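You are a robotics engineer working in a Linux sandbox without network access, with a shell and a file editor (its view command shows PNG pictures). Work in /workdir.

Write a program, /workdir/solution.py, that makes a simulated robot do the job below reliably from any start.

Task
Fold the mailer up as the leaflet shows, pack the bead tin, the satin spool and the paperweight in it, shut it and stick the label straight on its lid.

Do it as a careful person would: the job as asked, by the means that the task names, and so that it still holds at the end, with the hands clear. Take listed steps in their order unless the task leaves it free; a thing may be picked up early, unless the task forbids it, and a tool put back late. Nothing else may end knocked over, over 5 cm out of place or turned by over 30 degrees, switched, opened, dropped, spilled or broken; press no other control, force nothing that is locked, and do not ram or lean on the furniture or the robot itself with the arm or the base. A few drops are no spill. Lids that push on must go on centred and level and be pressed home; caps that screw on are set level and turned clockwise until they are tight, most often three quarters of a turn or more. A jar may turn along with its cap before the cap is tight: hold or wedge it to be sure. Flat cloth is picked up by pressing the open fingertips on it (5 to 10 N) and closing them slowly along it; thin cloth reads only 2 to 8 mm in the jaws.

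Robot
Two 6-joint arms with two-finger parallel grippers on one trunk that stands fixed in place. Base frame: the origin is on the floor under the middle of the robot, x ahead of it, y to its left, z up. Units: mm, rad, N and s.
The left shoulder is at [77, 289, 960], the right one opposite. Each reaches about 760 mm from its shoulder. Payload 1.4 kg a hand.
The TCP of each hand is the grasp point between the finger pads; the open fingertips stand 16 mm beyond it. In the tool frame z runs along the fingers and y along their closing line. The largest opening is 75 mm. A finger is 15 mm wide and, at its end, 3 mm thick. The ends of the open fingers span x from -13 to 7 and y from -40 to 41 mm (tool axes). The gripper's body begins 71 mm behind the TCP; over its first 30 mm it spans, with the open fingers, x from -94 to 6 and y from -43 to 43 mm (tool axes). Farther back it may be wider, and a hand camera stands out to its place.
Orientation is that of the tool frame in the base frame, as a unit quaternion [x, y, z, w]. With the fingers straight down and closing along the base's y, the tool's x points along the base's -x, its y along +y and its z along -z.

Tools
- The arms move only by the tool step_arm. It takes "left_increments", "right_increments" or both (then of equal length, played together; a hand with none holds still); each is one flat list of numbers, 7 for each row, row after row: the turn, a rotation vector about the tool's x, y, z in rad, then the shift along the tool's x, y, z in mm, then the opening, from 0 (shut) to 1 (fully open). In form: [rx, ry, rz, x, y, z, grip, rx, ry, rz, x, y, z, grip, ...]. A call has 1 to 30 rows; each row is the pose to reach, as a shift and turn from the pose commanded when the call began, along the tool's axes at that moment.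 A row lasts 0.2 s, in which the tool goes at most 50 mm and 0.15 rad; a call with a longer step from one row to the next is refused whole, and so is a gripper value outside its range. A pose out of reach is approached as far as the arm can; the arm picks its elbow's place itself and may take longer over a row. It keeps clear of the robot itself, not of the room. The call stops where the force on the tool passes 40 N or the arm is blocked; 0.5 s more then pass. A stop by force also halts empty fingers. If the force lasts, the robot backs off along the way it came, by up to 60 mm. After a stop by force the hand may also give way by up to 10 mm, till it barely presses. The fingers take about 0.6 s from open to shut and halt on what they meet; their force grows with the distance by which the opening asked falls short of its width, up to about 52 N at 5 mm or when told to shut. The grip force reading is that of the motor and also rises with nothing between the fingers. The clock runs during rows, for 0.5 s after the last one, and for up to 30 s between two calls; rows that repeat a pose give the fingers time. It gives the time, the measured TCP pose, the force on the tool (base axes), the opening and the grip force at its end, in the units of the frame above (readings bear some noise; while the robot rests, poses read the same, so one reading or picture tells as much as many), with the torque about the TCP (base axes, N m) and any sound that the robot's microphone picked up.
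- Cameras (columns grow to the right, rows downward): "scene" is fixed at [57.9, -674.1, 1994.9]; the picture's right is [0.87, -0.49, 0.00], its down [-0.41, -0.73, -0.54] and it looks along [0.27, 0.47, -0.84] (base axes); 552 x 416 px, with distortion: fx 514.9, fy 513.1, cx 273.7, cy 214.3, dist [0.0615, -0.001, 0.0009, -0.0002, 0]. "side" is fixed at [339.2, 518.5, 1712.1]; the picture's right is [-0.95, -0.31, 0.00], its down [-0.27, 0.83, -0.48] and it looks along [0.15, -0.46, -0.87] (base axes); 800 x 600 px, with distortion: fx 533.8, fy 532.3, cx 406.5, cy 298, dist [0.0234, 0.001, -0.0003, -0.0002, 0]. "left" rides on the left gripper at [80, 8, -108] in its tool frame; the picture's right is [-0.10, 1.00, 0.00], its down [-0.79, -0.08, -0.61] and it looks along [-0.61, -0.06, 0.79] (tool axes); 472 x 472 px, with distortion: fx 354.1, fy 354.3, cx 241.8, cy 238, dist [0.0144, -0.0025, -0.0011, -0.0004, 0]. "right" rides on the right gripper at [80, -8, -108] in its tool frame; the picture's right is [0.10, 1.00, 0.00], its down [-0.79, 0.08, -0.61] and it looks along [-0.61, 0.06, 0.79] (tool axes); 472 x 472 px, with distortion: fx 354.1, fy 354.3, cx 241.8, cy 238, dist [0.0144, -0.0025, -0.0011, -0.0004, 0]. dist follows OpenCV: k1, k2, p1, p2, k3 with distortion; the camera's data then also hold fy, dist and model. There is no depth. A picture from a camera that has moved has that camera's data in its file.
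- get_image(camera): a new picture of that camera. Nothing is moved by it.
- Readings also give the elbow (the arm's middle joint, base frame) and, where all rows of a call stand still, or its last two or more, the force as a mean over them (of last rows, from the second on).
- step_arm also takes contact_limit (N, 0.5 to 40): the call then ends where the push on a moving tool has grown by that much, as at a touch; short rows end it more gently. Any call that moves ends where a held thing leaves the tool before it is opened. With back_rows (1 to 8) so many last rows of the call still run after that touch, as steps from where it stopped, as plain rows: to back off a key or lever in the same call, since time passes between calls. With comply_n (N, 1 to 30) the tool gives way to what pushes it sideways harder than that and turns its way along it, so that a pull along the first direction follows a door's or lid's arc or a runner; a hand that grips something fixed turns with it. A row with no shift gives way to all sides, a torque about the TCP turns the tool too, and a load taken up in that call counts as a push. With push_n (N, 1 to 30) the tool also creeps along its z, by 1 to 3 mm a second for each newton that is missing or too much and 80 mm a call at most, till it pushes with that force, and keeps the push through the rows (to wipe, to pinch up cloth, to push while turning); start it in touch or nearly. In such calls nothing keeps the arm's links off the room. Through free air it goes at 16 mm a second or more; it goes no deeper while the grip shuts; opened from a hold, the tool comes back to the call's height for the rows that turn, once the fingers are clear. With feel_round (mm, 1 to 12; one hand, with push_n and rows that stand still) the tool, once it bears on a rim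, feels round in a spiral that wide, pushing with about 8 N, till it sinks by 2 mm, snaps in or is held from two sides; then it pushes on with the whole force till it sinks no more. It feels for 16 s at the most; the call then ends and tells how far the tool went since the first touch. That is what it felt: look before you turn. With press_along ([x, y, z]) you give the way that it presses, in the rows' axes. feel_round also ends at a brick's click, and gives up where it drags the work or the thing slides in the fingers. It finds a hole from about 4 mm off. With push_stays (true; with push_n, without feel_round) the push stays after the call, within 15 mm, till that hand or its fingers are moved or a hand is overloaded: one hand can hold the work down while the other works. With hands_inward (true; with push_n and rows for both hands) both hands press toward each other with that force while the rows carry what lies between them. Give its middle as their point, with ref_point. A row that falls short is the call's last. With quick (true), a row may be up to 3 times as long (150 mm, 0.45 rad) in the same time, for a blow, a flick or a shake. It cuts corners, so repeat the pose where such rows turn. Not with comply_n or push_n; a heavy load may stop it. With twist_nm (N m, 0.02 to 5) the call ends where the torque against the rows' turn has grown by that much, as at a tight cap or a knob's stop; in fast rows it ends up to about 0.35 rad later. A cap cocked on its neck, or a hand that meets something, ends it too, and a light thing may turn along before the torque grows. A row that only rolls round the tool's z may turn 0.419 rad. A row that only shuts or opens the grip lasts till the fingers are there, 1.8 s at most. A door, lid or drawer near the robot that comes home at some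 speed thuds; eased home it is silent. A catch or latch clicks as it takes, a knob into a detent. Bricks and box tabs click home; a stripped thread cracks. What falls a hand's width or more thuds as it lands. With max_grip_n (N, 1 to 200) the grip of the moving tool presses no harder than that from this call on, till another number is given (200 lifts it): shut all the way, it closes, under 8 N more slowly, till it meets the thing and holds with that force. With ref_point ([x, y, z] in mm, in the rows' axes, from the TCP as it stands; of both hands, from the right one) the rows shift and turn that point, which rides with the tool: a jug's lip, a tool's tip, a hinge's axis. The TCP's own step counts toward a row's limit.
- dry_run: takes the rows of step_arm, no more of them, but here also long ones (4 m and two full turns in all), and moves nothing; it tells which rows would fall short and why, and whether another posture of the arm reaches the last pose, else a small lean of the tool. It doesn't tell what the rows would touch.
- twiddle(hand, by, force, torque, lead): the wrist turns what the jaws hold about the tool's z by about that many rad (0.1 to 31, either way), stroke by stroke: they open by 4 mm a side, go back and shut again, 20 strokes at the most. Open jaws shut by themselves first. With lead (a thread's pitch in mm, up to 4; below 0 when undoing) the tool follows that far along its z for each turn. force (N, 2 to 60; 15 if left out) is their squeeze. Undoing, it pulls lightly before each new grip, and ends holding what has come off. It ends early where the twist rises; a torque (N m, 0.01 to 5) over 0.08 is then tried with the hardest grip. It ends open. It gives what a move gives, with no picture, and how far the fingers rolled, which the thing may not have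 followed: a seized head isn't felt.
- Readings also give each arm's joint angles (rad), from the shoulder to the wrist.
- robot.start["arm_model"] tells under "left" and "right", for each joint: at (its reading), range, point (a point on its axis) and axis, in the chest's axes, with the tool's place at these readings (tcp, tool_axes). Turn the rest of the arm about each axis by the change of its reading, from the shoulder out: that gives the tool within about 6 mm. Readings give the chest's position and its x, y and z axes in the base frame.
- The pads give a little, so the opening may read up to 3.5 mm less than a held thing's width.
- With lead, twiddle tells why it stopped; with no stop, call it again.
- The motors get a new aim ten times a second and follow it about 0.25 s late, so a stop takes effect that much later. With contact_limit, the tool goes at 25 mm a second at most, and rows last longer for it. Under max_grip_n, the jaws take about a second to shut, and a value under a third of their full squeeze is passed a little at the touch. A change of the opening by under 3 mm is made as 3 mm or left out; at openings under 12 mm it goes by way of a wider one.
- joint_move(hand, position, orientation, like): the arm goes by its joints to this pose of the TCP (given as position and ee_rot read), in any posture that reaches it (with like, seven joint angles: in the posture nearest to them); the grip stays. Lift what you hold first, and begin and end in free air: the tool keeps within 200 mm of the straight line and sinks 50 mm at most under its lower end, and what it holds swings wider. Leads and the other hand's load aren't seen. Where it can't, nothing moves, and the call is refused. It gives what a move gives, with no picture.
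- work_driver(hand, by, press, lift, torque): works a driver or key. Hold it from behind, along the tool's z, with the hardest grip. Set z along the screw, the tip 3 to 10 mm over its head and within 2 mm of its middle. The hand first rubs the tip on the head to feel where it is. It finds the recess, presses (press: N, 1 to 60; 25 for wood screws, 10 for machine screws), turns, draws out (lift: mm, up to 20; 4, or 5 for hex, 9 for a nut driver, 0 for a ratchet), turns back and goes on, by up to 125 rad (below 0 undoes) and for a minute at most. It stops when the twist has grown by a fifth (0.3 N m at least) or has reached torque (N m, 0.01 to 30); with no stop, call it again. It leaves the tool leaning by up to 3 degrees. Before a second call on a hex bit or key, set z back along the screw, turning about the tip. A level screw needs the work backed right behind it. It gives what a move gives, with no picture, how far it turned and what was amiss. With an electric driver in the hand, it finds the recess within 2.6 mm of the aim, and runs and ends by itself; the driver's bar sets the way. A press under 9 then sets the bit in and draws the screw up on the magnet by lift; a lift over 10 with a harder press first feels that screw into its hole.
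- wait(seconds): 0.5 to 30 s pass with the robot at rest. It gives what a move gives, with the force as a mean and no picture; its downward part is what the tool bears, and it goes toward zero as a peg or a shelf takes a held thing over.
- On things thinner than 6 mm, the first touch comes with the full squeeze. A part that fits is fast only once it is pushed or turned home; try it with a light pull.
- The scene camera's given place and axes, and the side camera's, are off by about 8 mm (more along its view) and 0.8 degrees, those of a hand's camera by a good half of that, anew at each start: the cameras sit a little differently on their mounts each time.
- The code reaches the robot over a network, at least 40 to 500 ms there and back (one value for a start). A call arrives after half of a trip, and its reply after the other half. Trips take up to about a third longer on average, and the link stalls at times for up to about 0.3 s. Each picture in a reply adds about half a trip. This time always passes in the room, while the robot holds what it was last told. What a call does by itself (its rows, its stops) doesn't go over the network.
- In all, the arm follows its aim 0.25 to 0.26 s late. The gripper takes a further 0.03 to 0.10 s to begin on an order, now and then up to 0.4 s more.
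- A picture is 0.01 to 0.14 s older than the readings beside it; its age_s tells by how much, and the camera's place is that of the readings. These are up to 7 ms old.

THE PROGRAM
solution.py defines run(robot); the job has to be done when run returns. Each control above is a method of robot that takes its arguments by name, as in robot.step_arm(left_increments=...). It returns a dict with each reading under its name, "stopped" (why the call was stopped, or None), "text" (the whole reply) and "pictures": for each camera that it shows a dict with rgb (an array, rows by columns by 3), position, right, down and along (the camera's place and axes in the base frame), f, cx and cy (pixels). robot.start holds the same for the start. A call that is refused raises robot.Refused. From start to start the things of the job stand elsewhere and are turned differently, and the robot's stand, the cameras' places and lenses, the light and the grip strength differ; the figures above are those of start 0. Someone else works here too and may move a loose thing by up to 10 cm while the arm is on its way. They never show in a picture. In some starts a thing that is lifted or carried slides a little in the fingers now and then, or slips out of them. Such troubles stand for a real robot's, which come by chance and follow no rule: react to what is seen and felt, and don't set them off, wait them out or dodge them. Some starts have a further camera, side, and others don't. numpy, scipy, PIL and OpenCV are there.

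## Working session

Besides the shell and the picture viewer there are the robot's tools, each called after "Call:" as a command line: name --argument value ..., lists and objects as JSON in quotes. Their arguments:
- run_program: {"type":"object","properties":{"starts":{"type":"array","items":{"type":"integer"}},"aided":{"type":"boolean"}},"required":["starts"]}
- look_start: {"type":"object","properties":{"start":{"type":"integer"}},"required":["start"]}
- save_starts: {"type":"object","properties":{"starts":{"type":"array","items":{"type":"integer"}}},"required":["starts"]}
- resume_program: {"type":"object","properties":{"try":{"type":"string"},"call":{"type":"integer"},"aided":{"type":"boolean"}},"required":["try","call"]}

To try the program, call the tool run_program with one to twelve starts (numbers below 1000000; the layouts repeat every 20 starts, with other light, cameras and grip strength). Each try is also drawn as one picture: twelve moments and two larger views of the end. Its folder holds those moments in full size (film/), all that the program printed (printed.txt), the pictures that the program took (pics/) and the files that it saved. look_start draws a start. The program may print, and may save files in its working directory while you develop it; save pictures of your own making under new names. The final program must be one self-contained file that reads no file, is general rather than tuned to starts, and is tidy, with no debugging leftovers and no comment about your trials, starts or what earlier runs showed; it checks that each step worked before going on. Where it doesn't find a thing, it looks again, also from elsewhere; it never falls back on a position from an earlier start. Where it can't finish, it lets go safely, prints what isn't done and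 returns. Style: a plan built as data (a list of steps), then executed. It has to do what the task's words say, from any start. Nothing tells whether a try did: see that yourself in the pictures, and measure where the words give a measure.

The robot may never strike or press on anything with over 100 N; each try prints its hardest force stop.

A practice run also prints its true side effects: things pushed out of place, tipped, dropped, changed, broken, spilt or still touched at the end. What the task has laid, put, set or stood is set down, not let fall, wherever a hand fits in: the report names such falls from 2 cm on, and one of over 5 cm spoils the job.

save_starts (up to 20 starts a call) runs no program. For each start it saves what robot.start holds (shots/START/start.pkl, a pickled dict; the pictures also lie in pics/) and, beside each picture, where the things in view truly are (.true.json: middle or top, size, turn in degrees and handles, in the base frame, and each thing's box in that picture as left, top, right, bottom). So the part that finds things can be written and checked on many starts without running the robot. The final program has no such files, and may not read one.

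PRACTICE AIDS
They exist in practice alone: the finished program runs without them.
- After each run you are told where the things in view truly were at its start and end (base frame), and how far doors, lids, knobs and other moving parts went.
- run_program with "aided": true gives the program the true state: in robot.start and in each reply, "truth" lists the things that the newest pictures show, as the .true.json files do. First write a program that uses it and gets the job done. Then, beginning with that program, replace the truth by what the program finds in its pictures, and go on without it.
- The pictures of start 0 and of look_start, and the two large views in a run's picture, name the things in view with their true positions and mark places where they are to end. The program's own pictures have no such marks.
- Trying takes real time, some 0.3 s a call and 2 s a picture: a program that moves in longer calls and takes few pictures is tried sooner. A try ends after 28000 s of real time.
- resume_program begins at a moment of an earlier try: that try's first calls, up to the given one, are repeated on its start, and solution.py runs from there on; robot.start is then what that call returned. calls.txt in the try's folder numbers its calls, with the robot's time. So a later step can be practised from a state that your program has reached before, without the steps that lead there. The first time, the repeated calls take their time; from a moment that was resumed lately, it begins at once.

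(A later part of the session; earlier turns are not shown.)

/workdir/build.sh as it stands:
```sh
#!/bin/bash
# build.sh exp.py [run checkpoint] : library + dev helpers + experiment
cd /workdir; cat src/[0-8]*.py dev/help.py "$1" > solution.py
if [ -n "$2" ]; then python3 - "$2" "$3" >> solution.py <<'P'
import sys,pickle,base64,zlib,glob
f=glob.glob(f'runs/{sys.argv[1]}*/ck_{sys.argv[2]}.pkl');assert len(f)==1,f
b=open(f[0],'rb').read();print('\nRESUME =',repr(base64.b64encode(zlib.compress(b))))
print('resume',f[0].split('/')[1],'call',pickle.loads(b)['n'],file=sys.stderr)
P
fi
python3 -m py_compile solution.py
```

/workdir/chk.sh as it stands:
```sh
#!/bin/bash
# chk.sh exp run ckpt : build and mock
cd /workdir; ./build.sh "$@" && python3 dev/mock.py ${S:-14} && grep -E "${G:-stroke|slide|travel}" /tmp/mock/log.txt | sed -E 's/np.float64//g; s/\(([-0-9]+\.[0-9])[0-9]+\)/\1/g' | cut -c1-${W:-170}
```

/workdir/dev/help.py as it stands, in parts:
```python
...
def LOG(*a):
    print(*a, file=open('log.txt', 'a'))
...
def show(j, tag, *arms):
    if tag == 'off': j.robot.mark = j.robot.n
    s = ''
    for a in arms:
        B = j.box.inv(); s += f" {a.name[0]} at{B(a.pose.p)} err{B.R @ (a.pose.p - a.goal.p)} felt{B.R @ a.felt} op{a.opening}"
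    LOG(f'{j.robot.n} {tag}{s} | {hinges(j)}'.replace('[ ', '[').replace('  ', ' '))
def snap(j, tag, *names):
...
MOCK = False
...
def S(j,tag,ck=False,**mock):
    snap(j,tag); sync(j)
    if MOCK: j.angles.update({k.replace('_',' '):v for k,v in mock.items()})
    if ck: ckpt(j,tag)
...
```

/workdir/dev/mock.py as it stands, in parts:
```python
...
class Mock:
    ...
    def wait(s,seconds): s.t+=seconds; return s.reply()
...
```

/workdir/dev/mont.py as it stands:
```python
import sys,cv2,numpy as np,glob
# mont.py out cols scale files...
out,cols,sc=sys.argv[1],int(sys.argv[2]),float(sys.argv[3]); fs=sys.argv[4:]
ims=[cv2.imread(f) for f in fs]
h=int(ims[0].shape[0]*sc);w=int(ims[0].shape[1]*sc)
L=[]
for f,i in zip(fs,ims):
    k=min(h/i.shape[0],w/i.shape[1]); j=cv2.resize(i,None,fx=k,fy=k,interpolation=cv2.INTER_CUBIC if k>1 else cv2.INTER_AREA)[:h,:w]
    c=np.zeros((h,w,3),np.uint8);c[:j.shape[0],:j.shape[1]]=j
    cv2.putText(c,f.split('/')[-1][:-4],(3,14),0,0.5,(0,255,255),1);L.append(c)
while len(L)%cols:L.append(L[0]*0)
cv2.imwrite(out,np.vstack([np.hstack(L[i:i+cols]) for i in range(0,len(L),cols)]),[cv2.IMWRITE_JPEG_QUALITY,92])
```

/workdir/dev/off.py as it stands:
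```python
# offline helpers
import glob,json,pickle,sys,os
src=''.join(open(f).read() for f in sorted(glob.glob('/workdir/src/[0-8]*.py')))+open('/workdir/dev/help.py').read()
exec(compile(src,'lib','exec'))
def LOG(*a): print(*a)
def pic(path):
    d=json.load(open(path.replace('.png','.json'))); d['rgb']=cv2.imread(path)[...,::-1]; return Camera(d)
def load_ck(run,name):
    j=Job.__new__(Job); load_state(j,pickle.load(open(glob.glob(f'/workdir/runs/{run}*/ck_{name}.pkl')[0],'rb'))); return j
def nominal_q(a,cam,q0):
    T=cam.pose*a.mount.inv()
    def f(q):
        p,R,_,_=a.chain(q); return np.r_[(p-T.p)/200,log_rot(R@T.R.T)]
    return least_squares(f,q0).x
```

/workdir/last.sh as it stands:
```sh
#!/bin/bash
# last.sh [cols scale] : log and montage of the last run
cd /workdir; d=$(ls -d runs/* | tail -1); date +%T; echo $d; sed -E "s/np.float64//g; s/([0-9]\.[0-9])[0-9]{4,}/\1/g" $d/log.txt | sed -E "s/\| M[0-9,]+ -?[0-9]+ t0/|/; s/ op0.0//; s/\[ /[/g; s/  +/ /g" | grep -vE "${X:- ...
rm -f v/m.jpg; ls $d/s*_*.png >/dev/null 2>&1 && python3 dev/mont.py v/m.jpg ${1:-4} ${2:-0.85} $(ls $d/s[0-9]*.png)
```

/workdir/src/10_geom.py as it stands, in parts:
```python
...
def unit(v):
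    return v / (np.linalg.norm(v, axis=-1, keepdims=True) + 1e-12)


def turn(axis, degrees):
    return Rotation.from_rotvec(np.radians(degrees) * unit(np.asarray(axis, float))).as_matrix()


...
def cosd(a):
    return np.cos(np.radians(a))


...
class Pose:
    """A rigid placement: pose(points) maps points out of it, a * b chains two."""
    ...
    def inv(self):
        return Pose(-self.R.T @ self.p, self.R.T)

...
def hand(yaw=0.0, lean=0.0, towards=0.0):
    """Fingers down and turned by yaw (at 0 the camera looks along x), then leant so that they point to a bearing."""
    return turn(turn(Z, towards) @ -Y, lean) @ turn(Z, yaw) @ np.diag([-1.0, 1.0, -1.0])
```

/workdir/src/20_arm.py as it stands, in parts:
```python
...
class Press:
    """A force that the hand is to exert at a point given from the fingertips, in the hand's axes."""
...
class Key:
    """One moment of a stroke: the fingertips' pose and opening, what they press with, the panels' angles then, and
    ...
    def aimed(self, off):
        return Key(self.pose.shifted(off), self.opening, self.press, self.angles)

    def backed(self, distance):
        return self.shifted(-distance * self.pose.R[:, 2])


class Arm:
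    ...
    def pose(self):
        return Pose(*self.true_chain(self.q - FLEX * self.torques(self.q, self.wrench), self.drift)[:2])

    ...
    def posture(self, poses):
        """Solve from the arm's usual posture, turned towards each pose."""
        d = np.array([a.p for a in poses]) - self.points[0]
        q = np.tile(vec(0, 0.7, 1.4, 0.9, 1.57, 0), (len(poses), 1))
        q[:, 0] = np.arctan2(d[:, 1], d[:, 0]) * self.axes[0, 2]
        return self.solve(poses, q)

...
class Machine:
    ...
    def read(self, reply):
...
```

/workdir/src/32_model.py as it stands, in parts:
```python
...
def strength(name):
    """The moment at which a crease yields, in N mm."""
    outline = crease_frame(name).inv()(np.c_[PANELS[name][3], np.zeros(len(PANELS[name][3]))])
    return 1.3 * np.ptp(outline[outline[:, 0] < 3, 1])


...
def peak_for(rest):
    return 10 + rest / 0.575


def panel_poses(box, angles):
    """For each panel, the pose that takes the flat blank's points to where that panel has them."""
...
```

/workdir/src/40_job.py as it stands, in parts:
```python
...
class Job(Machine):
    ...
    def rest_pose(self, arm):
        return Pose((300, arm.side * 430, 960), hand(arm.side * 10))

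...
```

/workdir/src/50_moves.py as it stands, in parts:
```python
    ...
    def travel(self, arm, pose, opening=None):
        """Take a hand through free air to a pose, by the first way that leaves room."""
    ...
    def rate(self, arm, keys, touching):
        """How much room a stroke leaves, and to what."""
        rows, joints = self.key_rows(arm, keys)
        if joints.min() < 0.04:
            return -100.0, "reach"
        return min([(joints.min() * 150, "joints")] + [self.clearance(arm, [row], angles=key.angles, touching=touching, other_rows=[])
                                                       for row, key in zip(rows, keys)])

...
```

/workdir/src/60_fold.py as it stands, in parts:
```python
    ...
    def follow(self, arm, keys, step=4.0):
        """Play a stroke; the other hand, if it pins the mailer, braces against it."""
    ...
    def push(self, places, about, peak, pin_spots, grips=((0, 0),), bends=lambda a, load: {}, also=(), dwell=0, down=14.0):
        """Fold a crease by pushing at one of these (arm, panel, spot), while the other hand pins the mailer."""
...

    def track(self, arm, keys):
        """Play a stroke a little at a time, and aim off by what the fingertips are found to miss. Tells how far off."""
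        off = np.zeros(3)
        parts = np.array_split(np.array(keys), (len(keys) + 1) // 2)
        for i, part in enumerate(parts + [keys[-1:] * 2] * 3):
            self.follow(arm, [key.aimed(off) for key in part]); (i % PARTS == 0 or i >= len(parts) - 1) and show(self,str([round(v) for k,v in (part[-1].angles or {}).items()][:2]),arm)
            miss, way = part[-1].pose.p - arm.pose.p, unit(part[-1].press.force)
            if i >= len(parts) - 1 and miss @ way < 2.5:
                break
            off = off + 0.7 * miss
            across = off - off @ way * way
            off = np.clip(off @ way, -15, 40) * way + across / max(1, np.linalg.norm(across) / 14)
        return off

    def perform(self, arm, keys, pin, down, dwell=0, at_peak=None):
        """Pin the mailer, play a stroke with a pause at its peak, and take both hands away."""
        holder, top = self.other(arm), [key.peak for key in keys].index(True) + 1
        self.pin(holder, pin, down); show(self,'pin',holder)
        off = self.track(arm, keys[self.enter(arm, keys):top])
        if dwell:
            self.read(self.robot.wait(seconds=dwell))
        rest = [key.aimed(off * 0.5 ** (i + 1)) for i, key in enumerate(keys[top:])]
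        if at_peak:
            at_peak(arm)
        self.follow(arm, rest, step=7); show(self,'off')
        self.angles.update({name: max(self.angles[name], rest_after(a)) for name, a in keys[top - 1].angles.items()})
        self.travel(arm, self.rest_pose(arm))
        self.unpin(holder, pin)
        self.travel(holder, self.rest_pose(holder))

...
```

View /workdir/v/m.jpg

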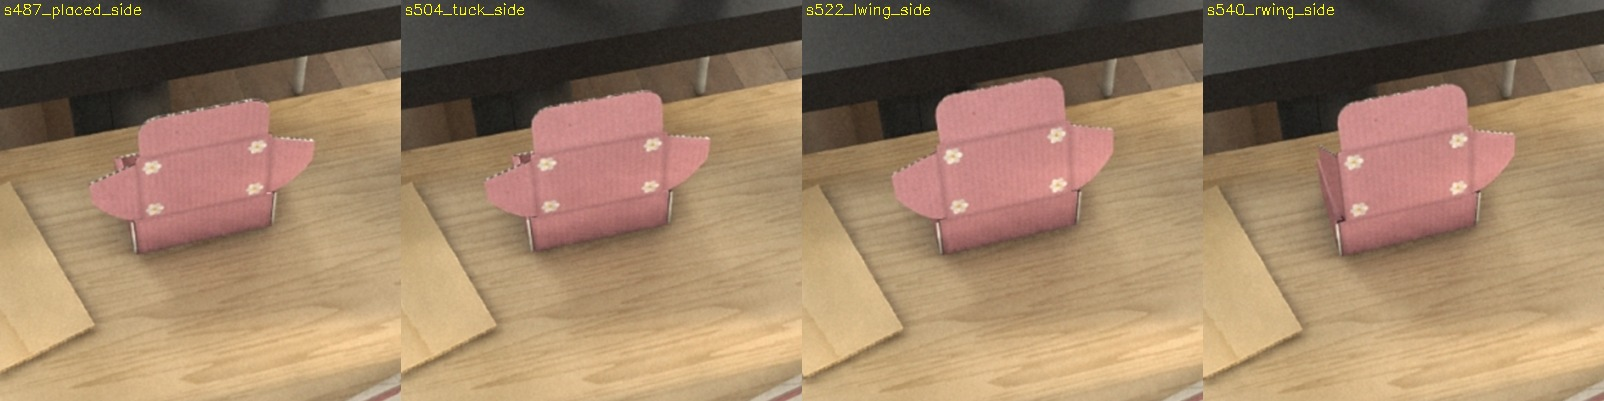

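```bash
cd /workdir && python3 - <<'P'
s=open('src/60_fold.py').read()
old=s[s.index('    def track(self, arm, keys):'):s.index('    def perform(self')]
new='''    def track(self, arm, keys):
        """Play a stroke a little at a time, waiting for the card, and aim off by what the fingertips miss. Tells how far off."""
        off = np.zeros(3)
        for first in range(0, len(keys), 2):
            part = keys[first:first + 2]
            for _ in range(4):
                self.follow(arm, [key.aimed(off) for key in part]); (first // 2 % PARTS == 0 or part[-1].peak or _) and show(self,str([round(v) for k,v in (part[-1].angles or {}).items()][:2]),arm)
                miss, way = part[-1].pose.p - arm.pose.p, unit(part[-1].press.force)
                if part[-1].peak and miss @ way < 2.5:
                    break
                off = off + 0.7 * miss
                across = off - off @ way * way
                off = np.clip(off @ way, -15, 40) * way + across / max(1, np.linalg.norm(across) / 14)
                if not part[-1].peak and miss @ way < 6:
                    break
                part = part[-1:] * 2
        return off

'''
s=s.replace(old,new)
open('src/60_fold.py','w').write(s)
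P
cat > src/75_lid.py <<'P'

    # ------------------------------------------------------------ shutting

    def fold_tuck(self, peak, dwell=0):
        places = [(arm, "tuck", (267, arm.side * y)) for arm in self.arms for y in (0, 25)]
        self.push(places, "tuck", peak, "lid", ((24, 1), (24, -1), (0, 0)), dwell=dwell, down=3)

    def fold_wing(self, side, peak, dwell=0):
        """Push at the wing's foot, where that does not tip the lid."""
        s, wing = 1 if side == "left" else -1, side + " lid wing"
        places = [(getattr(self, side), wing, (x, s * y)) for x, y in ((150, 114), (156, 119))]
        self.push(places, wing, peak, "front wall", ((24, 1), (24, -1), (0, 0)), lambda a, load: {"lid": self.angles["lid"] + 6 * load * cosd(a)}, dwell=dwell, down=6)
P
cat > dev/e5.py <<'P'
PARTS=1
def experiment(j):
    j.fold_tuck(130); S(j,'tuck',True)
    if not MOCK and j.angles['tuck']<45: return
    j.fold_wing('left',150); S(j,'lwing',True)
    j.fold_wing('right',150); S(j,'rwing',True)
P
time G='push|stroke|travel|best_key' W=220 ./chk.sh dev/e5.py 073 placed
```

```text
mock t 128 ok
  push tuck 130 [(0.3), (1.8), (0.6), (0.3), (1.7), (0.6), (1.8), (0.3), (0.4), (1.7), (0.2), (0.4)] 16.788304809926036 ('tuck', (24, -1), -2.2) ('right', (31.1, 'lid'), 'slant', [2, 1, 1, 1, 1, 1])
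  push left lid wing 150 [(1.9), (1.3), (1.2), (1.1), (0.8), (0.8)] 0.7864493652563089 ('left lid wing', (24, -1), 15.5) ('left', (16.2, 'lid'), 'slant', [2, 2, 2, 1, 2, 2, 2])
  push right lid wing 150 [(1.3), (1.3), (1.6), (1.1), (1.1), (1.7)] 1.9765438631835137 ('right lid wing', (24, 1), 11.6) ('right', (17.7, 'lid'), 'slant', [2, 1, 1, 1, 2, 1, 1])resume 073_start14 call 487

real	0m33.913s
user	0m36.944s
sys	0m0.523s
```

Call:
resume_program --try "073_start14" --call 487 --aided true

```text
start 14: the program ran to its end; ended at 1539 s after 55 calls; force stops 0; side effects: none; picture: runs/074_start14/film.png
truly, at the start (base frame, mm): mailer middle [356.0, 108.0, 741.0], turned -88.0 degrees; bead tin middle [399.0, -214.0, 758.0], turned -74.0 degrees; mailer inside top [360.0, 108.0, 743.0], turned -88.0 degrees; satin spool middle [312.0, -230.0, 758.0], turned -74.0 degrees; paperweight middle [482.0, -185.0, 758.0], turned -68.0 degrees; label middle [371.0, 424.0, 815.0], turned -107.0 degrees; mailer left outer wall middle [352.0, 228.0, 741.0], turned to -0.0 degrees (shut 90.0, open 0.0); mailer left wall top middle [350.0, 263.0, 741.0], turned to 0.0 degrees (shut 90.0, open 0.0); mailer left front ear middle [268.0, 213.0, 741.0], turned to -0.0 degrees (shut 90.0, open 0.0); mailer left back ear middle [436.0, 220.0, 741.0], turned to 0.0 degrees (shut 90.0, open 0.0); mailer front wall middle [271.0, 105.0, 741.0], turned to 0.0 degrees (shut 90.0, open 0.0); mailer left inner wall middle [349.0, 297.0, 741.0], turned to 0.0 degrees (shut 90.0, open 0.0); mailer back wall middle [442.0, 111.0, 741.0], turned to -0.0 degrees (shut 90.0, open 0.0); mailer left lid wing middle [522.0, 215.0, 741.0], turned to 0.0 degrees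 (shut 90.0, open 0.0); mailer lid middle [526.0, 115.0, 741.0], turned to -0.0 degrees (shut 90.0, open 0.0); mailer right outer wall middle [361.0, -12.0, 741.0], turned to -0.0 degrees (shut 90.0, open 0.0)
truly, at the end (base frame, mm): mailer middle [360.0, 38.0, 741.0], turned -89.0 degrees; satin spool middle [359.0, 7.0, 752.0], turned -44.0 degrees; label middle [371.0, 424.0, 815.0], turned -107.0 degrees; label feeder middle [408.0, 412.0, 777.0], turned -107.0 degrees; order picking board middle [398.0, -209.0, 744.0], turned -74.0 degrees; mailer left lid wing middle [392.0, 120.0, 858.0], turned to 79.9 degrees (shut 90.0, open 0.0); mailer left wall top middle [359.0, 124.0, 805.0], turned to 89.1 degrees (shut 90.0, open 0.0); mailer left outer wall middle [359.0, 127.0, 773.0], turned to 89.6 degrees (shut 90.0, open 0.0); mailer tuck flap middle [392.0, 39.0, 920.0], turned to 68.8 degrees (shut 90.0, open 0.0); mailer right lid wing middle [394.0, -42.0, 858.0], turned to 82.0 degrees (shut 90.0, open 0.0); mailer right wall top middle [360.0, -47.0, 805.0], turned to 89.1 degrees (shut 90.0, open 0.0); mailer lid middle [416.0, 39.0, 857.0], turned to -1.1 degrees (shut 90.0, open 0.0); mailer right outer wall middle [360.0, -50.0, 773.0], turned to 89.6 degrees (shut 90.0, open 0.0); mailer right inner wall middle [360.0, -43.0, 774.0], turned to 90.3 degrees (shut 90.0, open 0.0); mailer front wall middle [306.0, 38.0, 773.0], turned to 90.3 degrees (shut 90.0, open 0.0)
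truly, parts that move: mailer left outer wall turns from 90 (shut) to 0 (open) degrees: -0 at the start, -0 to 89.6 on the way, 89.6 at the end; mailer left wall top turns from 90 (shut) to 0 (open) degrees: 0 at the start, 0 to 89.2 on the way, 89.1 at the end; mailer left front ear turns from 90 (shut) to 0 (open) degrees: -0 at the start, -0 to -0 on the way, -0 at the end; mailer left back ear turns from 90 (shut) to 0 (open) degrees: 0 at the start, 0 to 0 on the way, 0 at the end; mailer front wall turns from 90 (shut) to 0 (open) degrees: 0 at the start, 0 to 91.2 on the way, 90.3 at the end; mailer left inner wall turns from 90 (shut) to 0 (open) degrees: 0 at the start, 0 to 0 on the way, 0 at the end; mailer back wall turns from 90 (shut) to 0 (open) degrees: -0 at the start, -0 to 91.2 on the way, 89.3 at the end; mailer left lid wing turns from 90 (shut) to 0 (open) degrees: 0 at the start, 0 to 156 on the way, 79.9 at the end
```

```bash
cd /workdir && N=100 X='^ pin |push|lag|slide|best_key|stroke|state' W=200 ./last.sh 4 0.85
```

```text
05:37:27
runs/074_start14
491 pin l at[56.3 59.6 134.9] err[0.3 1.8 2. ] felt[-0.1 -0.5 -2.9] op2.3 | Low=89.6 Rwt=89.2 Row=89.6 Riw=90.2 fw=90.3 bw=89.6
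493 [11] r at[36.4 -24.5 212.5] err[-1.8 0.5 -1.2] felt[-3.7 -0.2 -0.7] op24.8 | tuckflap=10.4
494 [35] r at[31.4 -24.5 210.6] err[8.9 0.9 2.3] felt[-5.1 -0.3 -2.5] op24.8 | tuckflap=13.2
495 [35] r at[26.8 -24.6 209.8] err[11.4 1.1 3.6] felt[-5.6 -0.4 -2.3] op25.1 | Llidwg=0.9 tuckflap=18.3 lid=0.9
496 [59] r at[3.5 -23.7 191.2] err[5.4 2.3 -1.1] felt[-3.5 -0.8 -2.6] op24.8 | tuckflap=62.5
497 [83] r at[-1.3 -23.9 177.9] err[5.1 3. -0.2] felt[-1.6 -0.6 -3.7] op24.6 | tuckflap=82.1
498 [106] r at[0.1 -24.7 160.1] err[5.8 3. -0.2] felt[-0.1 -0.5 -3.6] op24.6 | tuckflap=109.1
499 [130] r at[8.6 -25.5 145.1] err[7.6 2.4 1.6] felt[1.3 -0.1 -3.3] op24.6 | tuckflap=133.9
500 off | tuckflap=69.0
505 snap tuck | lid=-0.4
== ckpt tuck call 505 t 1434.3
509 pin r at[-52.9 -9.8 44.9] err[0.9 2.7 1.3] felt[0.2 -0. -7. ] op2.5 | 
511 [11, 5] l at[29.2 116.7 100.5] err[-3.5 -1.8 -2. ] felt[-2.5 0.3 0.6] op24.4 | Llidwg=13.0 lid=5.8 bw=91.2
512 [34, 5] l at[19.9 115.6 100.5] err[-0.8 0.9 -2.3] felt[-3.1 -1.3 0.5] op24.4 | M360,38,742 0 t1 Llidwg=25.5 fw=91.2
513 [57, 3] l at[5.9 101.9 102.7] err[-2.6 -0.9 -0.9] felt[-1.5 -1.4 0.9] op24.4 | M360,38,742 0 t1 Llidwg=59.1 lid=3.4
514 [80, 1] l at[1.1 88.2 103.5] err[-2.2 -0.9 -0.6] felt[-0. -2.4 0.2] op24.2 | Llidwg=82.2 fw=90.3
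515 [104, -2] l at[0.1 71.4 106.2] err[-3.3 -1.2 0.7] felt[1.4 -2.4 0. ] op24.2 | Llidwg=106.7 lid=-0.0
516 [127, -4] l at[12.6 56.7 107. ] err[1.6 0.1 1.5] felt[1.7 -2.2 -0.1] op24.2 | Llidwg=131.2 lid=-2.1 bw=89.5
517 [150, -6] l at[25.8 45.5 106.1] err[5.2 3.1 1.8] felt[1.9 -2.7 -0.6] op24.2 | Llidwg=156.0
518 off | Llidwg=80.0
524 snap lwing | Lwt=89.1
== ckpt lwing call 524 t 1485.5
528 pin l at[-52.6 -3.3 41.7] err[1.2 2.2 -1.9] felt[-0.5 0.4 -4. ] op2.5 | lid=-1.1
530 [10, 4] r at[31.2 -116.8 100.2] err[-2.7 1.7 -2.5] felt[-2.1 -0.3 0.2] op24.8 | Rlidwg=12.7 lid=4.4 bw=91.2
531 [34, 4] r at[19.8 -113.8 100.4] err[-1.2 0.5 -3.2] felt[-2.4 0.9 0.4] op24.8 | M360,38,742 0 t1 Rlidwg=27.9 lid=5.6 fw=91.2
532 [57, 2] r at[11.7 -104.8 100.6] err[0.7 1. -0.4] felt[-1.9 1.4 0.3] op24.6 | M360,38,742 0 t1 Rlidwg=53.4
533 [80, 0] r at[4.2 -88.4 98.1] err[-1.5 3.6 0.9] felt[-0.7 0.6 0.3] op24.6 | Rlidwg=86.1 lid=2.1
534 [103, -3] r at[8.8 -72.6 98.4] err[1. 3. 0.8] felt[0.3 1. 0.1] op24.6 | Rlidwg=107.8 lid=-0.1
535 [127, -5] r at[17.1 -58.6 99.3] err[3.6 2.2 1.2] felt[0.9 0.8 0.6] op24.6 | Rlidwg=133.9 lid=-2.2 bw=89.5
536 [150, -7] r at[29.9 -49.8 98.4] err[7.7 -1.2 1. ] felt[1.5 1.3 -0.1] op24.6 | Rlidwg=160.3 fw=90.3
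537 off | Rlidwg=82.0
542 snap rwing | lid=-1.1
== ckpt rwing call 542 t 1539.0
```

```bash
cd /workdir && cat >> src/75_lid.py <<'P'

    def shut_keys(self, y, yaw):
        """Take the fold between lid and tuck flap in the open jaws, swing it down so that the flap passes inside the front
        wall, and then press the lid home with the rear finger."""
        low, bent, tucked, keys = self.angles["lid"], self.angles["tuck"], 118, []
        states = [(low, a) for a in np.linspace(bent - 10, tucked, 6)] + [(a, tucked) for a in np.linspace(low, 63, 3 + int((63 - low) / 6))[1:]]
        for lid, tuck in states + [(67, 108), (72, 103), (78, 100), (84, 95), (90, 90), (92, 90)]:
            poses = panel_poses(self.box, {**self.angles, "lid": lid, "tuck": tuck})
            R = self.box.R @ turn(Y, -np.interp(lid, (0, 60), (-4, 24))) @ hand(yaw)
            back, on_lid, on_tuck = R[:, 1] * np.sign(R[:, 1] @ self.box.R[:, 0]), poses["lid"].R[:, 2], poses["tuck"].R[:, 2]
            if lid <= 63:
                front = poses["tuck"]((221.5 + 40, y, 0))
                opening = ((front - poses["lid"].p) @ on_lid + np.interp(tuck, (95, tucked), (6, 0))) / -(back @ on_lid)
                rear, grasp = front + opening * back, (poses["lid"].inv()(front + opening * back), opening)
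                bending = max(0, tuck - bent) / (peak_for(bent) - bent) * strength("tuck") / 40
                force = bending * on_tuck + min(1, (lid - low) / 10) * 2.6 * on_lid
            else:
                rear, opening = poses["lid"](grasp[0]), grasp[1] + np.interp(lid, (63, 72), (0, 22))
                force = np.interp(lid, (63, 84, 92), (3, 4, 9)) * on_lid
            keys.append(Key(Pose(rear - opening / 2 * back, R), opening, Press(force), {"lid": lid, "tuck": tuck}))
        keys[-1].peak = True
        return [keys[0].backed(40)] + keys + [keys[-1].backed(5), keys[-1].backed(50)]

    def shut(self, dwell=0):
        options = [(arm, self.shut_keys(y * arm.side, yaw)) for arm in self.arms for y in (0, 15) for yaw in (-90, 90)]
        rated = [self.rate(arm, keys, ["lid", "tuck"]) for arm, keys in options]
        LOG('  stroke', rated)
        arm, keys = options[int(np.argmax([min(r[0], 16) for r in rated]))]
        self.travel(arm, keys[0].pose, keys[0].opening)
        self.track(arm, keys[1:-2])
        if dwell:
            self.read(self.robot.wait(seconds=dwell))
        snap(self, 'pressed')
        self.follow(arm, keys[-2:], step=7); show(self, 'off')
        self.angles.update(lid=90, tuck=90)
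        self.travel(arm, self.rest_pose(arm))
P
cat > dev/e5.py <<'P'
PARTS=1
def experiment(j):
    j.shut(); S(j,'shut',True)
P
time G='push|stroke|travel|best_key|\[' W=260 ./chk.sh dev/e5.py 074 rwing
```

```text
EXC
mock t 0 Traceback (most recent call last):
  File "solution.py", line 1438, in run
  File "solution.py", line 1500, in experiment
  File "solution.py", line 1346, in shut
  File "solution.py", line 775, in travel
Failed: the left hand cannot reach [398.  41. 970.]


  stroke [(-100.0, 'reach'), (-100.0, 'reach'), (-100.0, 'reach'), (-100.0, 'reach'), (-100.0, 'reach'), (-100.0, 'reach'), (-100.0, 'reach'), (-100.0, 'reach')]
  File "solution.py", line 775, in travel
Failed: the left hand cannot reach [398.  41. 970.]resume 074_start14 call 542

real	0m1.101s
user	0m1.113s
sys	0m0.133s
```

```bash
cd /workdir && cat > /tmp/t1.py <<'P'
exec(open('/workdir/dev/off.py').read())
j=load_ck('074','rwing')
arm=j.left
for x,y in ((360,40),(400,40),(360,100),(400,100),(360,180),(440,100)):
  for z in (890,930,970):
    print(x,y,z,[round(float(arm.posture([Pose((x,y,z),turn(Y,-l)@hand(yaw)) for yaw in (-90,90)])[1].max()),2) for l in (-10,-4,0,5,10,20)])
P
python3 /tmp/t1.py
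```

```text
360 40 890 [-0.09, 0.08, 0.18, 0.29, 0.4, 0.61]
360 40 930 [-0.11, -0.09, 0.01, 0.14, 0.25, 0.47]
360 40 970 [-0.24, -0.14, -0.16, -0.04, 0.08, 0.31]
400 40 890 [-0.07, -0.09, 0.05, 0.2, 0.33, 0.58]
400 40 930 [-0.21, -0.09, -0.11, 0.03, 0.17, 0.43]
400 40 970 [-0.51, -0.22, -0.11, -0.13, -0.02, 0.27]
360 100 890 [0.05, 0.19, 0.28, 0.39, 0.5, 0.71]
360 100 930 [-0.01, 0.04, 0.13, 0.24, 0.35, 0.56]
360 100 970 [-0.17, -0.03, -0.02, 0.08, 0.19, 0.4]
400 100 890 [0.04, 0.09, 0.19, 0.32, 0.45, 0.69]
400 100 930 [-0.11, 0.04, 0.04, 0.17, 0.3, 0.54]
400 100 970 [-0.3, -0.12, -0.01, 0.01, 0.13, 0.38]
360 180 890 [0.18, 0.27, 0.36, 0.47, 0.58, 0.8]
360 180 930 [0.03, 0.16, 0.21, 0.32, 0.42, 0.64]
360 180 970 [-0.13, 0.0, 0.09, 0.19, 0.27, 0.48]
440 100 890 [-0.11, 0.07, 0.06, 0.22, 0.37, 0.64]
440 100 930 [-0.32, -0.08, 0.05, 0.05, 0.21, 0.49]
440 100 970 [-1.0, -0.3, -0.14, 0.03, 0.04, 0.33]
```

```bash
cd /workdir && python3 - <<'P'
s=open('src/75_lid.py').read()
s=s.replace("np.interp(lid, (0, 60), (-4, 24))","np.interp(lid, (0, 20, 60), (12, 12, 24))")
s=s.replace('''                opening = ((front - poses["lid"].p) @ on_lid + np.interp(tuck, (95, tucked), (6, 0))) / -(back @ on_lid)
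''','''                opening = max((front - poses["lid"].p) @ on_lid / -(back @ on_lid), (poses["lid"]((222.5, y, 0)) - front) @ back)
                opening += np.interp(tuck, (95, tucked), (6, 0))
''')
s=s.replace("keys[0].backed(40)","keys[0].backed(20)")
open('src/75_lid.py','w').write(s)
P
time G='push|stroke|travel|best_key|\[' W=260 ./chk.sh dev/e5.py 074 rwing
```

```text
mock t 30 ok
  stroke [(14.2, 'front wall'), (-100.0, 'reach'), (14.2, 'front wall'), (-100.0, 'reach'), (-100.0, 'reach'), (-100.0, 'reach'), (-100.0, 'reach'), (14.2, 'front wall')]
544 [-1, 71] l at[43.5 15. 188.8] err[0. 0. 0.] felt[-0.1 -0. -0.1] op45.61709600238748 | 
545 [-1, 94] l at[41.7 15. 172.9] err[0. 0. 0.] felt[0. -0.1 -1.1] op48.28994521781609 | 
546 [-1, 118] l at[41.4 15. 156.1] err[0. 0. 0.] felt[0.2 0.1 -0.3] op40.354433285781965 | 
547 [10, 118] l at[24.5 15. 148.2] err[0. 0. 0.] felt[-0.1 -0.2 -0.4] op37.902249412792024 | 
548 [20, 118] l at[10.2 15. 137.7] err[0. 0. 0.] felt[-0. 0. 0.] op37.25188697111156 | 
549 [31, 118] l at[-1.4 15. 126. ] err[0. 0. 0.] felt[-0. -0. 0.] op38.23097371021199 | 
550 [42, 118] l at[-10.2 15. 112.4] err[0. 0. 0.] felt[-0. -0. 0.] op39.96107140116685 | 
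551 [52, 118] l at[-15.6 15.  97.7] err[0. 0. 0.] felt[-0. -0. 0.] op42.61448457767168 | 
552 [63, 118] l at[-17.1 15.  82.2] err[0. 0. 0.] felt[-0. -0. 0.] op47.063499641692935 | 
553 [72, 103] l at[-30.9 15.  69.5] err[0. 0. 0.] felt[-0.1 -0.1 -0.3] op69.06349964169294 | 
554 [84, 95] l at[-33.8 15.  57.9] err[0. 0. 0.] felt[-0. -0. -0.1] op69.06349964169294 | 
555 [92, 90] l at[-34.3 15.  49.8] err[0. 0. 0.] felt[-0.1 -0.1 -0.6] op69.06349964169294 | resume 074_start14 call 542

real	0m1.866s
user	0m2.034s
sys	0m0.092s
```

```bash
cd /workdir && python3 - <<'P'
s=open('src/75_lid.py').read()
a=s.index('        low, bent, tucked, keys'); b=s.index('        keys[-1].peak = True')
s=s[:a]+'''        low, bent, tucked, keys = self.angles["lid"], self.angles["tuck"], 118, []
        states = [(low, a, 12, 0) for a in np.linspace(bent - 10, tucked, 6)]
        states += [(a, tucked, np.interp(a, (20, 60), (12, 22)), 0) for a in np.linspace(low, 67, 3 + int((67 - low) / 6))[1:]]
        states += [(67, 105, 12, 4), (67, 105, 2, 12), (68, 104, 0, 24), (72, 103, 0, 24), (78, 100, 0, 24), (84, 95, 0, 24), (90, 90, 0, 24), (92, 90, 0, 24)]
        for lid, tuck, lean, wider in states:
            poses = panel_poses(self.box, {**self.angles, "lid": lid, "tuck": tuck})
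            R = self.box.R @ turn(Y, -lean) @ hand(yaw)
            back, on_lid, on_tuck = R[:, 1] * np.sign(R[:, 1] @ self.box.R[:, 0]), poses["lid"].R[:, 2], poses["tuck"].R[:, 2]
            if not wider:
                front = poses["tuck"]((221.5 + 40, y, 0))
                opening = max((front - poses["lid"].p) @ on_lid / -(back @ on_lid), (poses["lid"]((222.5, y, 0)) - front) @ back)
                opening += np.interp(tuck, (95, tucked), (6, 0))
                rear, grasp = front + opening * back, (poses["lid"].inv()(front + opening * back), opening)
                bending = max(0, tuck - bent) / (peak_for(bent) - bent) * strength("tuck") / 40
                force = bending * on_tuck + min(1, (lid - low) / 10) * 3 * on_lid
            else:
                rear, opening = poses["lid"](grasp[0]), min(72, grasp[1] + wider)
                force = np.interp(lid, (67, 84, 92), (3.5, 5, 10)) * on_lid
            keys.append(Key(Pose(rear - opening / 2 * back, R), opening, Press(force), {"lid": lid, "tuck": tuck}))
'''+s[b:]
open('src/75_lid.py','w').write(s)
P
time G='push|stroke|travel|best_key|\[' W=260 ./chk.sh dev/e5.py 074 rwing
```

```text
mock t 31 ok
  stroke [(16.3, 'front wall'), (-100.0, 'reach'), (16.3, 'front wall'), (-100.0, 'reach'), (-100.0, 'reach'), (-100.0, 'reach'), (-100.0, 'reach'), (14.6, 'joints')]
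544 [-1, 71] l at[43.5 -0. 188.8] err[0. 0. 0.] felt[-0.1 -0. -0.1] op45.617096002387434 | 
545 [-1, 94] l at[41.7 -0. 172.9] err[0. 0. 0.] felt[-0. -0.1 -0.9] op48.2899452178161 | 
546 [-1, 118] l at[41.4  0. 156.1] err[0. 0. 0.] felt[0.2 0.1 -0.3] op40.354433285781965 | 
547 [9, 118] l at[24.8  0. 148.3] err[0. 0. 0.] felt[-0.1 -0.2 -0.4] op37.962424059833346 | 
548 [20, 118] l at[10.7  0. 138.1] err[0. 0. 0.] felt[-0. 0. 0.] op37.224099393965 | 
549 [30, 118] l at[-0.7  0. 126.5] err[0. 0. 0.] felt[-0. -0. 0.] op38.24583677169451 | 
550 [41, 118] l at[-9.3  0. 113.2] err[0. 0. 0.] felt[-0. -0. 0.] op40.09604736319146 | 
551 [51, 118] l at[-14.7  0.  98.7] err[0. 0. 0.] felt[-0. -0. 0.] op42.98255905529467 | 
552 [62, 118] l at[-16.4  0.  83.6] err[0. 0. 0.] felt[-0. -0. 0.] op47.566991403179166 | 
553 [67, 105] l at[-18.4 -0.  79.7] err[0. 0. 0.] felt[-0. -0. 0.] op55.60639572549143 | 
554 [68, 104] l at[-27.5 -0.  84.7] err[0. 0. 0.] felt[0. -0. 0.] op72.0 | 
555 [78, 100] l at[-30.4 -0.  76.3] err[0. 0. 0.] felt[0.1 0.1 0. ] op72.0 | 
556 [90, 90] l at[-31.9 -0.  65.8] err[0. 0. 0.] felt[0.1 0. -0. ] op72.0 | 
557 [92, 90] l at[-31.9 -0.  64. ] err[0. 0. 0.] felt[0.1 0.1 -0.1] op72.0 | resume 074_start14 call 542

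real	0m1.784s
user	0m1.933s
sys	0m0.114s
```

Call:
resume_program --try "074_start14" --call 542 --aided true

```text
start 14: the program ran to its end; ended at 1587 s after 28 calls; force stops 0; side effects: none; picture: runs/075_start14/film.png
truly, at the start (base frame, mm): mailer middle [356.0, 108.0, 741.0], turned -88.0 degrees; bead tin middle [399.0, -214.0, 758.0], turned -74.0 degrees; mailer inside top [360.0, 108.0, 743.0], turned -88.0 degrees; satin spool middle [312.0, -230.0, 758.0], turned -74.0 degrees; paperweight middle [482.0, -185.0, 758.0], turned -68.0 degrees; label middle [371.0, 424.0, 815.0], turned -107.0 degrees; mailer left outer wall middle [352.0, 228.0, 741.0], turned to -0.0 degrees (shut 90.0, open 0.0); mailer left wall top middle [350.0, 263.0, 741.0], turned to 0.0 degrees (shut 90.0, open 0.0); mailer left front ear middle [268.0, 213.0, 741.0], turned to -0.0 degrees (shut 90.0, open 0.0); mailer left back ear middle [436.0, 220.0, 741.0], turned to 0.0 degrees (shut 90.0, open 0.0); mailer front wall middle [271.0, 105.0, 741.0], turned to 0.0 degrees (shut 90.0, open 0.0); mailer left inner wall middle [349.0, 297.0, 741.0], turned to 0.0 degrees (shut 90.0, open 0.0); mailer back wall middle [442.0, 111.0, 741.0], turned to -0.0 degrees (shut 90.0, open 0.0); mailer left lid wing middle [522.0, 215.0, 741.0], turned to 0.0 degrees (shut 90.0, open 0.0); mailer lid middle [526.0, 115.0, 741.0], turned to -0.0 degrees (shut 90.0, open 0.0); mailer right outer wall middle [361.0, -12.0, 741.0], turned to -0.0 degrees (shut 90.0, open 0.0)
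truly, at the end (base frame, mm): mailer middle [288.0, 41.0, 741.0], turned -91.0 degrees; mailer inside top [292.0, 41.0, 743.0], turned -91.0 degrees; satin spool middle [315.0, 8.0, 752.0], turned -40.0 degrees; paperweight middle [315.0, 74.0, 752.0], turned -1.0 degrees; label middle [371.0, 424.0, 815.0], turned -107.0 degrees; label feeder middle [408.0, 412.0, 777.0], turned -107.0 degrees; order picking board middle [398.0, -209.0, 744.0], turned -74.0 degrees; mailer left wall top middle [289.0, 127.0, 805.0], turned to 89.0 degrees (shut 90.0, open 0.0); mailer left outer wall middle [289.0, 130.0, 773.0], turned to 89.5 degrees (shut 90.0, open 0.0); mailer tuck flap middle [275.0, 41.0, 900.0], turned to 69.3 degrees (shut 90.0, open 0.0); mailer lid middle [323.0, 41.0, 853.0], turned to 23.1 degrees (shut 90.0, open 0.0); mailer right lid wing middle [301.0, -39.0, 844.0], turned to 81.9 degrees (shut 90.0, open 0.0); mailer right wall top middle [287.0, -44.0, 805.0], turned to 88.9 degrees (shut 90.0, open 0.0); mailer right outer wall middle [287.0, -47.0, 773.0], turned to 89.5 degrees (shut 90.0, open 0.0); mailer right inner wall middle [287.0, -40.0, 774.0], turned to 90.5 degrees (shut 90.0, open 0.0); mailer back wall middle [342.0, 41.0, 773.0], turned to 89.2 degrees (shut 90.0, open 0.0)
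truly, parts that move: mailer left outer wall turns from 90 (shut) to 0 (open) degrees: -0 at the start, -0 to 89.6 on the way, 89.5 at the end; mailer left wall top turns from 90 (shut) to 0 (open) degrees: 0 at the start, 0 to 89.1 on the way, 89 at the end; mailer left front ear turns from 90 (shut) to 0 (open) degrees: -0 at the start, -0 to -0 on the way, -0 at the end; mailer left back ear turns from 90 (shut) to 0 (open) degrees: 0 at the start, 0 to 0 on the way, 0 at the end; mailer front wall turns from 90 (shut) to 0 (open) degrees: 0 at the start, 0 to 91.2 on the way, 89 at the end; mailer left inner wall turns from 90 (shut) to 0 (open) degrees: 0 at the start, 0 to 0 on the way, 0 at the end; mailer back wall turns from 90 (shut) to 0 (open) degrees: -0 at the start, -0 to 91.2 on the way, 89.2 at the end; mailer left lid wing turns from 90 (shut) to 0 (open) degrees: 0 at the start, 0 to 156 on the way, 79.9 at the end
```

```bash
cd /workdir && N=100 X='^ pin |push|lag|slide|best_key|stroke' W=200 ./last.sh 4 0.85
```

```text
05:44:29
runs/075_start14
544 [-1, 71] l at[43.7 2. 188.5] err[0.2 2. -0.2] felt[-0. -0.2 -0.3] op45.5 | Llidwg=79.9 Lwt=89.1 Low=89.6 tuckflap=72.2 Rlidwg=82.0 Rwt=89.1 Row=89.6 Riw=90.3 fw=90.3 bw=89.3
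545 [-1, 94] l at[38.5 0.7 172.9] err[-3. 2.1 -0.2] felt[0.8 -0.2 -2.7] op48.5 | tuckflap=92.9 lid=1.2
546 [-1, 118] l at[41.8 1.2 151.1] err[-1.7 3.1 -5.1] felt[1.7 -0.6 -3. ] op40.7 | tuckflap=127.3
547 [9, 118] l at[21.7 1.6 145.3] err[-5. 4.3 -6.7] felt[-0.3 -0.5 -1.9] op37.5 | tuckflap=120.8 lid=9.0 bw=90.9
548 [20, 118] l at[14.3 0.8 140.3] err[-0.4 4.7 -3.5] felt[-0. -0.6 -3.3] op37.5 | tuckflap=121.9 lid=12.8
549 [30, 118] l at[4.9 0.8 131.2] err[4.1 5.3 0.4] felt[-0.3 -0.6 -3.5] op37.7 | tuckflap=124.6 lid=20.9
550 [41, 118] l at[-0.3 0.2 121. ] err[11.5 5.3 6.8] felt[-0.1 -1.1 -5.5] op38.6 | Llidwg=84.3 tuckflap=129.0 Rlidwg=84.4 lid=26.6
551 [51, 118] l at[0.7 -1.2 111.9] err[24.2 4. 17.6] felt[-1.4 -1. -6.8] op41.4 | tuckflap=135.8
552 [62, 118] l at[-1.3 -4.4 90.1] err[26. -1.9 15. ] felt[-2.2 0.2 -4.4] op48.1 | Llidwg=83.2 tuckflap=122.7 Rlidwg=83.2 lid=25.2
553 [67, 105] l at[-19.3 -3.7 83.2] err[12.5 -4. 9.4] felt[-2.2 0.5 -6.5] op55.7 | Llidwg=80.0 tuckflap=88.6 Rlidwg=82.0 lid=16.1
554 [68, 104] l at[-23.6 -1.7 87.8] err[16.7 -4.6 11.5] felt[-2.3 1.3 -7.4] op72.0 | lid=6.2
555 [78, 100] l at[-23.1 -2.9 86.9] err[22.8 -6.9 21.1] felt[-1.8 1.2 -12.4] op72.0 | tuckflap=89.6 lid=7.3
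556 [78, 100] l at[-22.1 -3.1 85.9] err[25.9 -8. 28.2] felt[-1.2 0.9 -15.9] op72.0 | M322,38,742 1 t1 lid=9.5
557 [78, 100] l at[-19.2 -3.2 84.6] err[30.4 -8.5 34.5] felt[-1. 0.4 -18.7] op72.0 | M323,38,745 1 t4 lid=13.7
558 [78, 100] l at[-14.2 -3.2 82.5] err[37.1 -8.3 39.7] felt[-1.4 0.2 -19.3] op72.2 | M323,38,750 1 t9 lid=21.3
559 [90, 90] l at[-11.1 -1.3 75.8] err[42.6 -5.6 46.1] felt[0.1 -1. -25.7] op72.2 | M324,38,755 1 t14 Llidwg=84.4 tuckflap=91.2 Rlidwg=84.5 lid=28.3 bw=89.8
560 [90, 90] l at[-6.6 -1.7 74.8] err[39.6 -3.8 48.8] felt[1.1 -1.2 -27.6] op72.0 | M326,38,758 1 t18 Llidwg=85.9 tuckflap=98.2 Rlidwg=86.0 lid=31.5
561 [90, 90] l at[5.7 -3.3 71.7] err[51.9 -4.8 45.7] felt[-1.9 -1.5 -23.1] op72.0 | M328,37,765 1 t26 Llidwg=87.7 Rlidwg=87.8 lid=46.2 bw=84.6
562 [90, 90] l at[5.8 -3.3 71.6] err[52.1 -4.6 45.6] felt[-2. -1.5 -23. ] op72.0 | M328,37,765 1 t26 
563 [92, 90] l at[6.4 -2.8 69.7] err[52.8 -4. 45.5] felt[-1.6 -1.6 -23.8] op72.0 | M328,37,765 1 t26 lid=47.6
564 [92, 90] l at[6.9 -4.1 69.7] err[51.9 -5.1 46. ] felt[-1.3 -1.4 -24. ] op71.8 | M328,37,765 1 t26 
565 [92, 90] l at[6.9 -4. 69.6] err[51.8 -5.4 45.8] felt[-1.2 -1.4 -24.2] op71.8 | M328,37,765 1 t26 bw=83.6
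566 [92, 90] l at[6.9 -4.1 69.5] err[51.8 -5.5 45.8] felt[-1.2 -1.4 -24.2] op71.8 | M328,37,765 1 t26 
567 snap pressed | M328,37,765 1 t26 Rbe=89.5
568 off | M291,41,752 0 t11 Llidwg=79.9 tuckflap=69.8 Rlidwg=82.0 lid=19.3 fw=89.0 bw=88.6
570 snap shut | lid=23.1
 state fw=89 bw=89 lid=23 tuck=69 Lfe=90? Lbe=90? Low=90 Lwt=89 Liw=90? Llidwg=80 Rfe=90? Rbe=90 Row=90 Rwt=89 Riw=90 Rlidwg=82
== ckpt shut call 570 t 1586.8
```

```bash
cd /workdir && grep -E "^5(4[4-9]|5[0-5])" runs/075*/log.txt | sed -E 's/ l at.*op/ op/' | cut -c1-120; sed -i 's/s\/\\| M\[0-9,\]+ -?\[0-9\]+ t0\/|\/; /s\/,74[0-9] (-?[0-9]+) t0\/ \\1\/; /' last.sh; cat last.sh | head -3
```

```text
544 [-1, 71] op45.5 | M360,38,741 1 t0 Llidwg=79.9 Lwt=89.1 Low=89.6 tuckflap=72.2 Rlidwg=82.0 Rwt=89.1 Row=89.6 Riw=90.
545 [-1, 94] op48.5 | M360,38,741 1 t0 tuckflap=92.9 lid=1.2
546 [-1, 118] op40.7 | M360,38,742 1 t0 tuckflap=127.3
547 [9, 118] op37.5 | M360,38,741 1 t0 tuckflap=120.8 lid=9.0 bw=90.9
548 [20, 118] op37.5 | M360,38,741 1 t0 tuckflap=121.9 lid=12.8
549 [30, 118] op37.7 | M360,38,741 1 t0 tuckflap=124.6 lid=20.9
550 [41, 118] op38.6 | M359,38,741 1 t0 Llidwg=84.3 tuckflap=129.0 Rlidwg=84.4 lid=26.6
551 [51, 118] op41.4 | M359,38,741 1 t0 tuckflap=135.8
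552 [62, 118] op48.1 | M346,37,741 2 t0 Llidwg=83.2 tuckflap=122.7 Rlidwg=83.2 lid=25.2
553 [67, 105] op55.7 | M323,38,741 1 t0 Llidwg=80.0 tuckflap=88.6 Rlidwg=82.0 lid=16.1
554 [68, 104] op72.0 | M322,38,741 1 t0 lid=6.2
555 [78, 100] op72.0 | M322,38,742 1 t0 tuckflap=89.6 lid=7.3
#!/bin/bash
# last.sh [cols scale] : log and montage of the last run
cd /workdir; d=$(ls -d runs/* | tail -1); date +%T; echo $d; sed -E "s/np.float64//g; s/([0-9]\.[0-9])[0-9]{4,}/\1/g" $d/log.txt | sed -E "s/,74[0-9] (-?[0-9]+) t0/ \1/; s/ op0.0//; s/\[ /[/g; s/  +/ /g" | grep -vE "${X:-^   pin }" | cut -c1-${W:-170} | tail -n ${N:-60}
```

```bash
cd /workdir && python3 - <<'P'
s=open('src/75_lid.py').read()
s=s.replace('self.angles["lid"] + 6 * load * cosd(a)','self.angles["lid"] + load * np.interp(a, (20, 100, 150), (6, 0, -2))')
open('src/75_lid.py','w').write(s)
P
cat > dev/e5.py <<'P'
PARTS=3
def experiment(j):
    j.fold_wing('left',170); S(j,'lwing',True)
    j.fold_wing('right',170,15); S(j,'rwing',True)
P
time G='push|stroke|travel|best_key' W=260 ./chk.sh dev/e5.py 074 tuck
```

```text
mock t 110 ok
  push left lid wing 170 [(3.8), (3.2), (3.2), (2.1), (2.9), (2.8)] 2.0836388731102025 ('left lid wing', (24, 1), 15.4) ('left', (16.6, 'lid'), 'slant', [21, 2, 2, 1, 2, 2, 1, 2])
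  push right lid wing 170 [(2.6), (2.8), (3.0), (2.4), (2.3), (2.6)] 3.2161870185383012 ('right lid wing', (24, -1), 11.7) ('right', (16.6, 'lid'), 'slant', [21, 2, 2, 1, 2, 2, 1, 2])resume 074_start14 call 505

real	0m16.367s
user	0m17.756s
sys	0m0.369s
```

Call:
resume_program --try "074_start14" --call 505 --aided true

```text
start 14: the program ran to its end; ended at 1563 s after 41 calls; force stops 0; side effects: none; picture: runs/076_start14/film.png
truly, at the start (base frame, mm): mailer middle [356.0, 108.0, 741.0], turned -88.0 degrees; bead tin middle [399.0, -214.0, 758.0], turned -74.0 degrees; mailer inside top [360.0, 108.0, 743.0], turned -88.0 degrees; satin spool middle [312.0, -230.0, 758.0], turned -74.0 degrees; paperweight middle [482.0, -185.0, 758.0], turned -68.0 degrees; label middle [371.0, 424.0, 815.0], turned -107.0 degrees; mailer left outer wall middle [352.0, 228.0, 741.0], turned to -0.0 degrees (shut 90.0, open 0.0); mailer left wall top middle [350.0, 263.0, 741.0], turned to 0.0 degrees (shut 90.0, open 0.0); mailer left front ear middle [268.0, 213.0, 741.0], turned to -0.0 degrees (shut 90.0, open 0.0); mailer left back ear middle [436.0, 220.0, 741.0], turned to 0.0 degrees (shut 90.0, open 0.0); mailer front wall middle [271.0, 105.0, 741.0], turned to 0.0 degrees (shut 90.0, open 0.0); mailer left inner wall middle [349.0, 297.0, 741.0], turned to 0.0 degrees (shut 90.0, open 0.0); mailer back wall middle [442.0, 111.0, 741.0], turned to -0.0 degrees (shut 90.0, open 0.0); mailer left lid wing middle [522.0, 215.0, 741.0], turned to 0.0 degrees (shut 90.0, open 0.0); mailer lid middle [526.0, 115.0, 741.0], turned to -0.0 degrees (shut 90.0, open 0.0); mailer right outer wall middle [361.0, -12.0, 741.0], turned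 to -0.0 degrees (shut 90.0, open 0.0)
truly, at the end (base frame, mm): mailer middle [360.0, 38.0, 741.0], turned -89.0 degrees; satin spool middle [358.0, 7.0, 752.0], turned -44.0 degrees; label middle [371.0, 424.0, 815.0], turned -107.0 degrees; label feeder middle [408.0, 412.0, 777.0], turned -107.0 degrees; order picking board middle [398.0, -209.0, 744.0], turned -74.0 degrees; mailer left wall top middle [359.0, 124.0, 805.0], turned to 89.1 degrees (shut 90.0, open 0.0); mailer left outer wall middle [359.0, 127.0, 773.0], turned to 89.6 degrees (shut 90.0, open 0.0); mailer tuck flap middle [393.0, 39.0, 920.0], turned to 68.8 degrees (shut 90.0, open 0.0); mailer right lid wing middle [395.0, -33.0, 858.0], turned to 102.7 degrees (shut 90.0, open 0.0); mailer right wall top middle [361.0, -47.0, 805.0], turned to 89.0 degrees (shut 90.0, open 0.0); mailer lid middle [416.0, 39.0, 857.0], turned to -1.4 degrees (shut 90.0, open 0.0); mailer right outer wall middle [361.0, -50.0, 773.0], turned to 89.6 degrees (shut 90.0, open 0.0); mailer right inner wall middle [361.0, -43.0, 774.0], turned to 90.3 degrees (shut 90.0, open 0.0); mailer front wall middle [306.0, 38.0, 773.0], turned to 90.3 degrees (shut 90.0, open 0.0)
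truly, parts that move: mailer left outer wall turns from 90 (shut) to 0 (open) degrees: -0 at the start, -0 to 89.6 on the way, 89.6 at the end; mailer left wall top turns from 90 (shut) to 0 (open) degrees: 0 at the start, 0 to 89.1 on the way, 89.1 at the end; mailer left front ear turns from 90 (shut) to 0 (open) degrees: -0 at the start, -0 to -0 on the way, -0 at the end; mailer left back ear turns from 90 (shut) to 0 (open) degrees: 0 at the start, 0 to 0 on the way, 0 at the end; mailer front wall turns from 90 (shut) to 0 (open) degrees: 0 at the start, 0 to 91.2 on the way, 90.3 at the end; mailer left inner wall turns from 90 (shut) to 0 (open) degrees: 0 at the start, 0 to 0 on the way, 0 at the end; mailer back wall turns from 90 (shut) to 0 (open) degrees: -0 at the start, -0 to 91.2 on the way, 89.3 at the end; mailer left lid wing turns from 90 (shut) to 0 (open) degrees: 0 at the start, 0 to 171.4 on the way, 87.9 at the end
```

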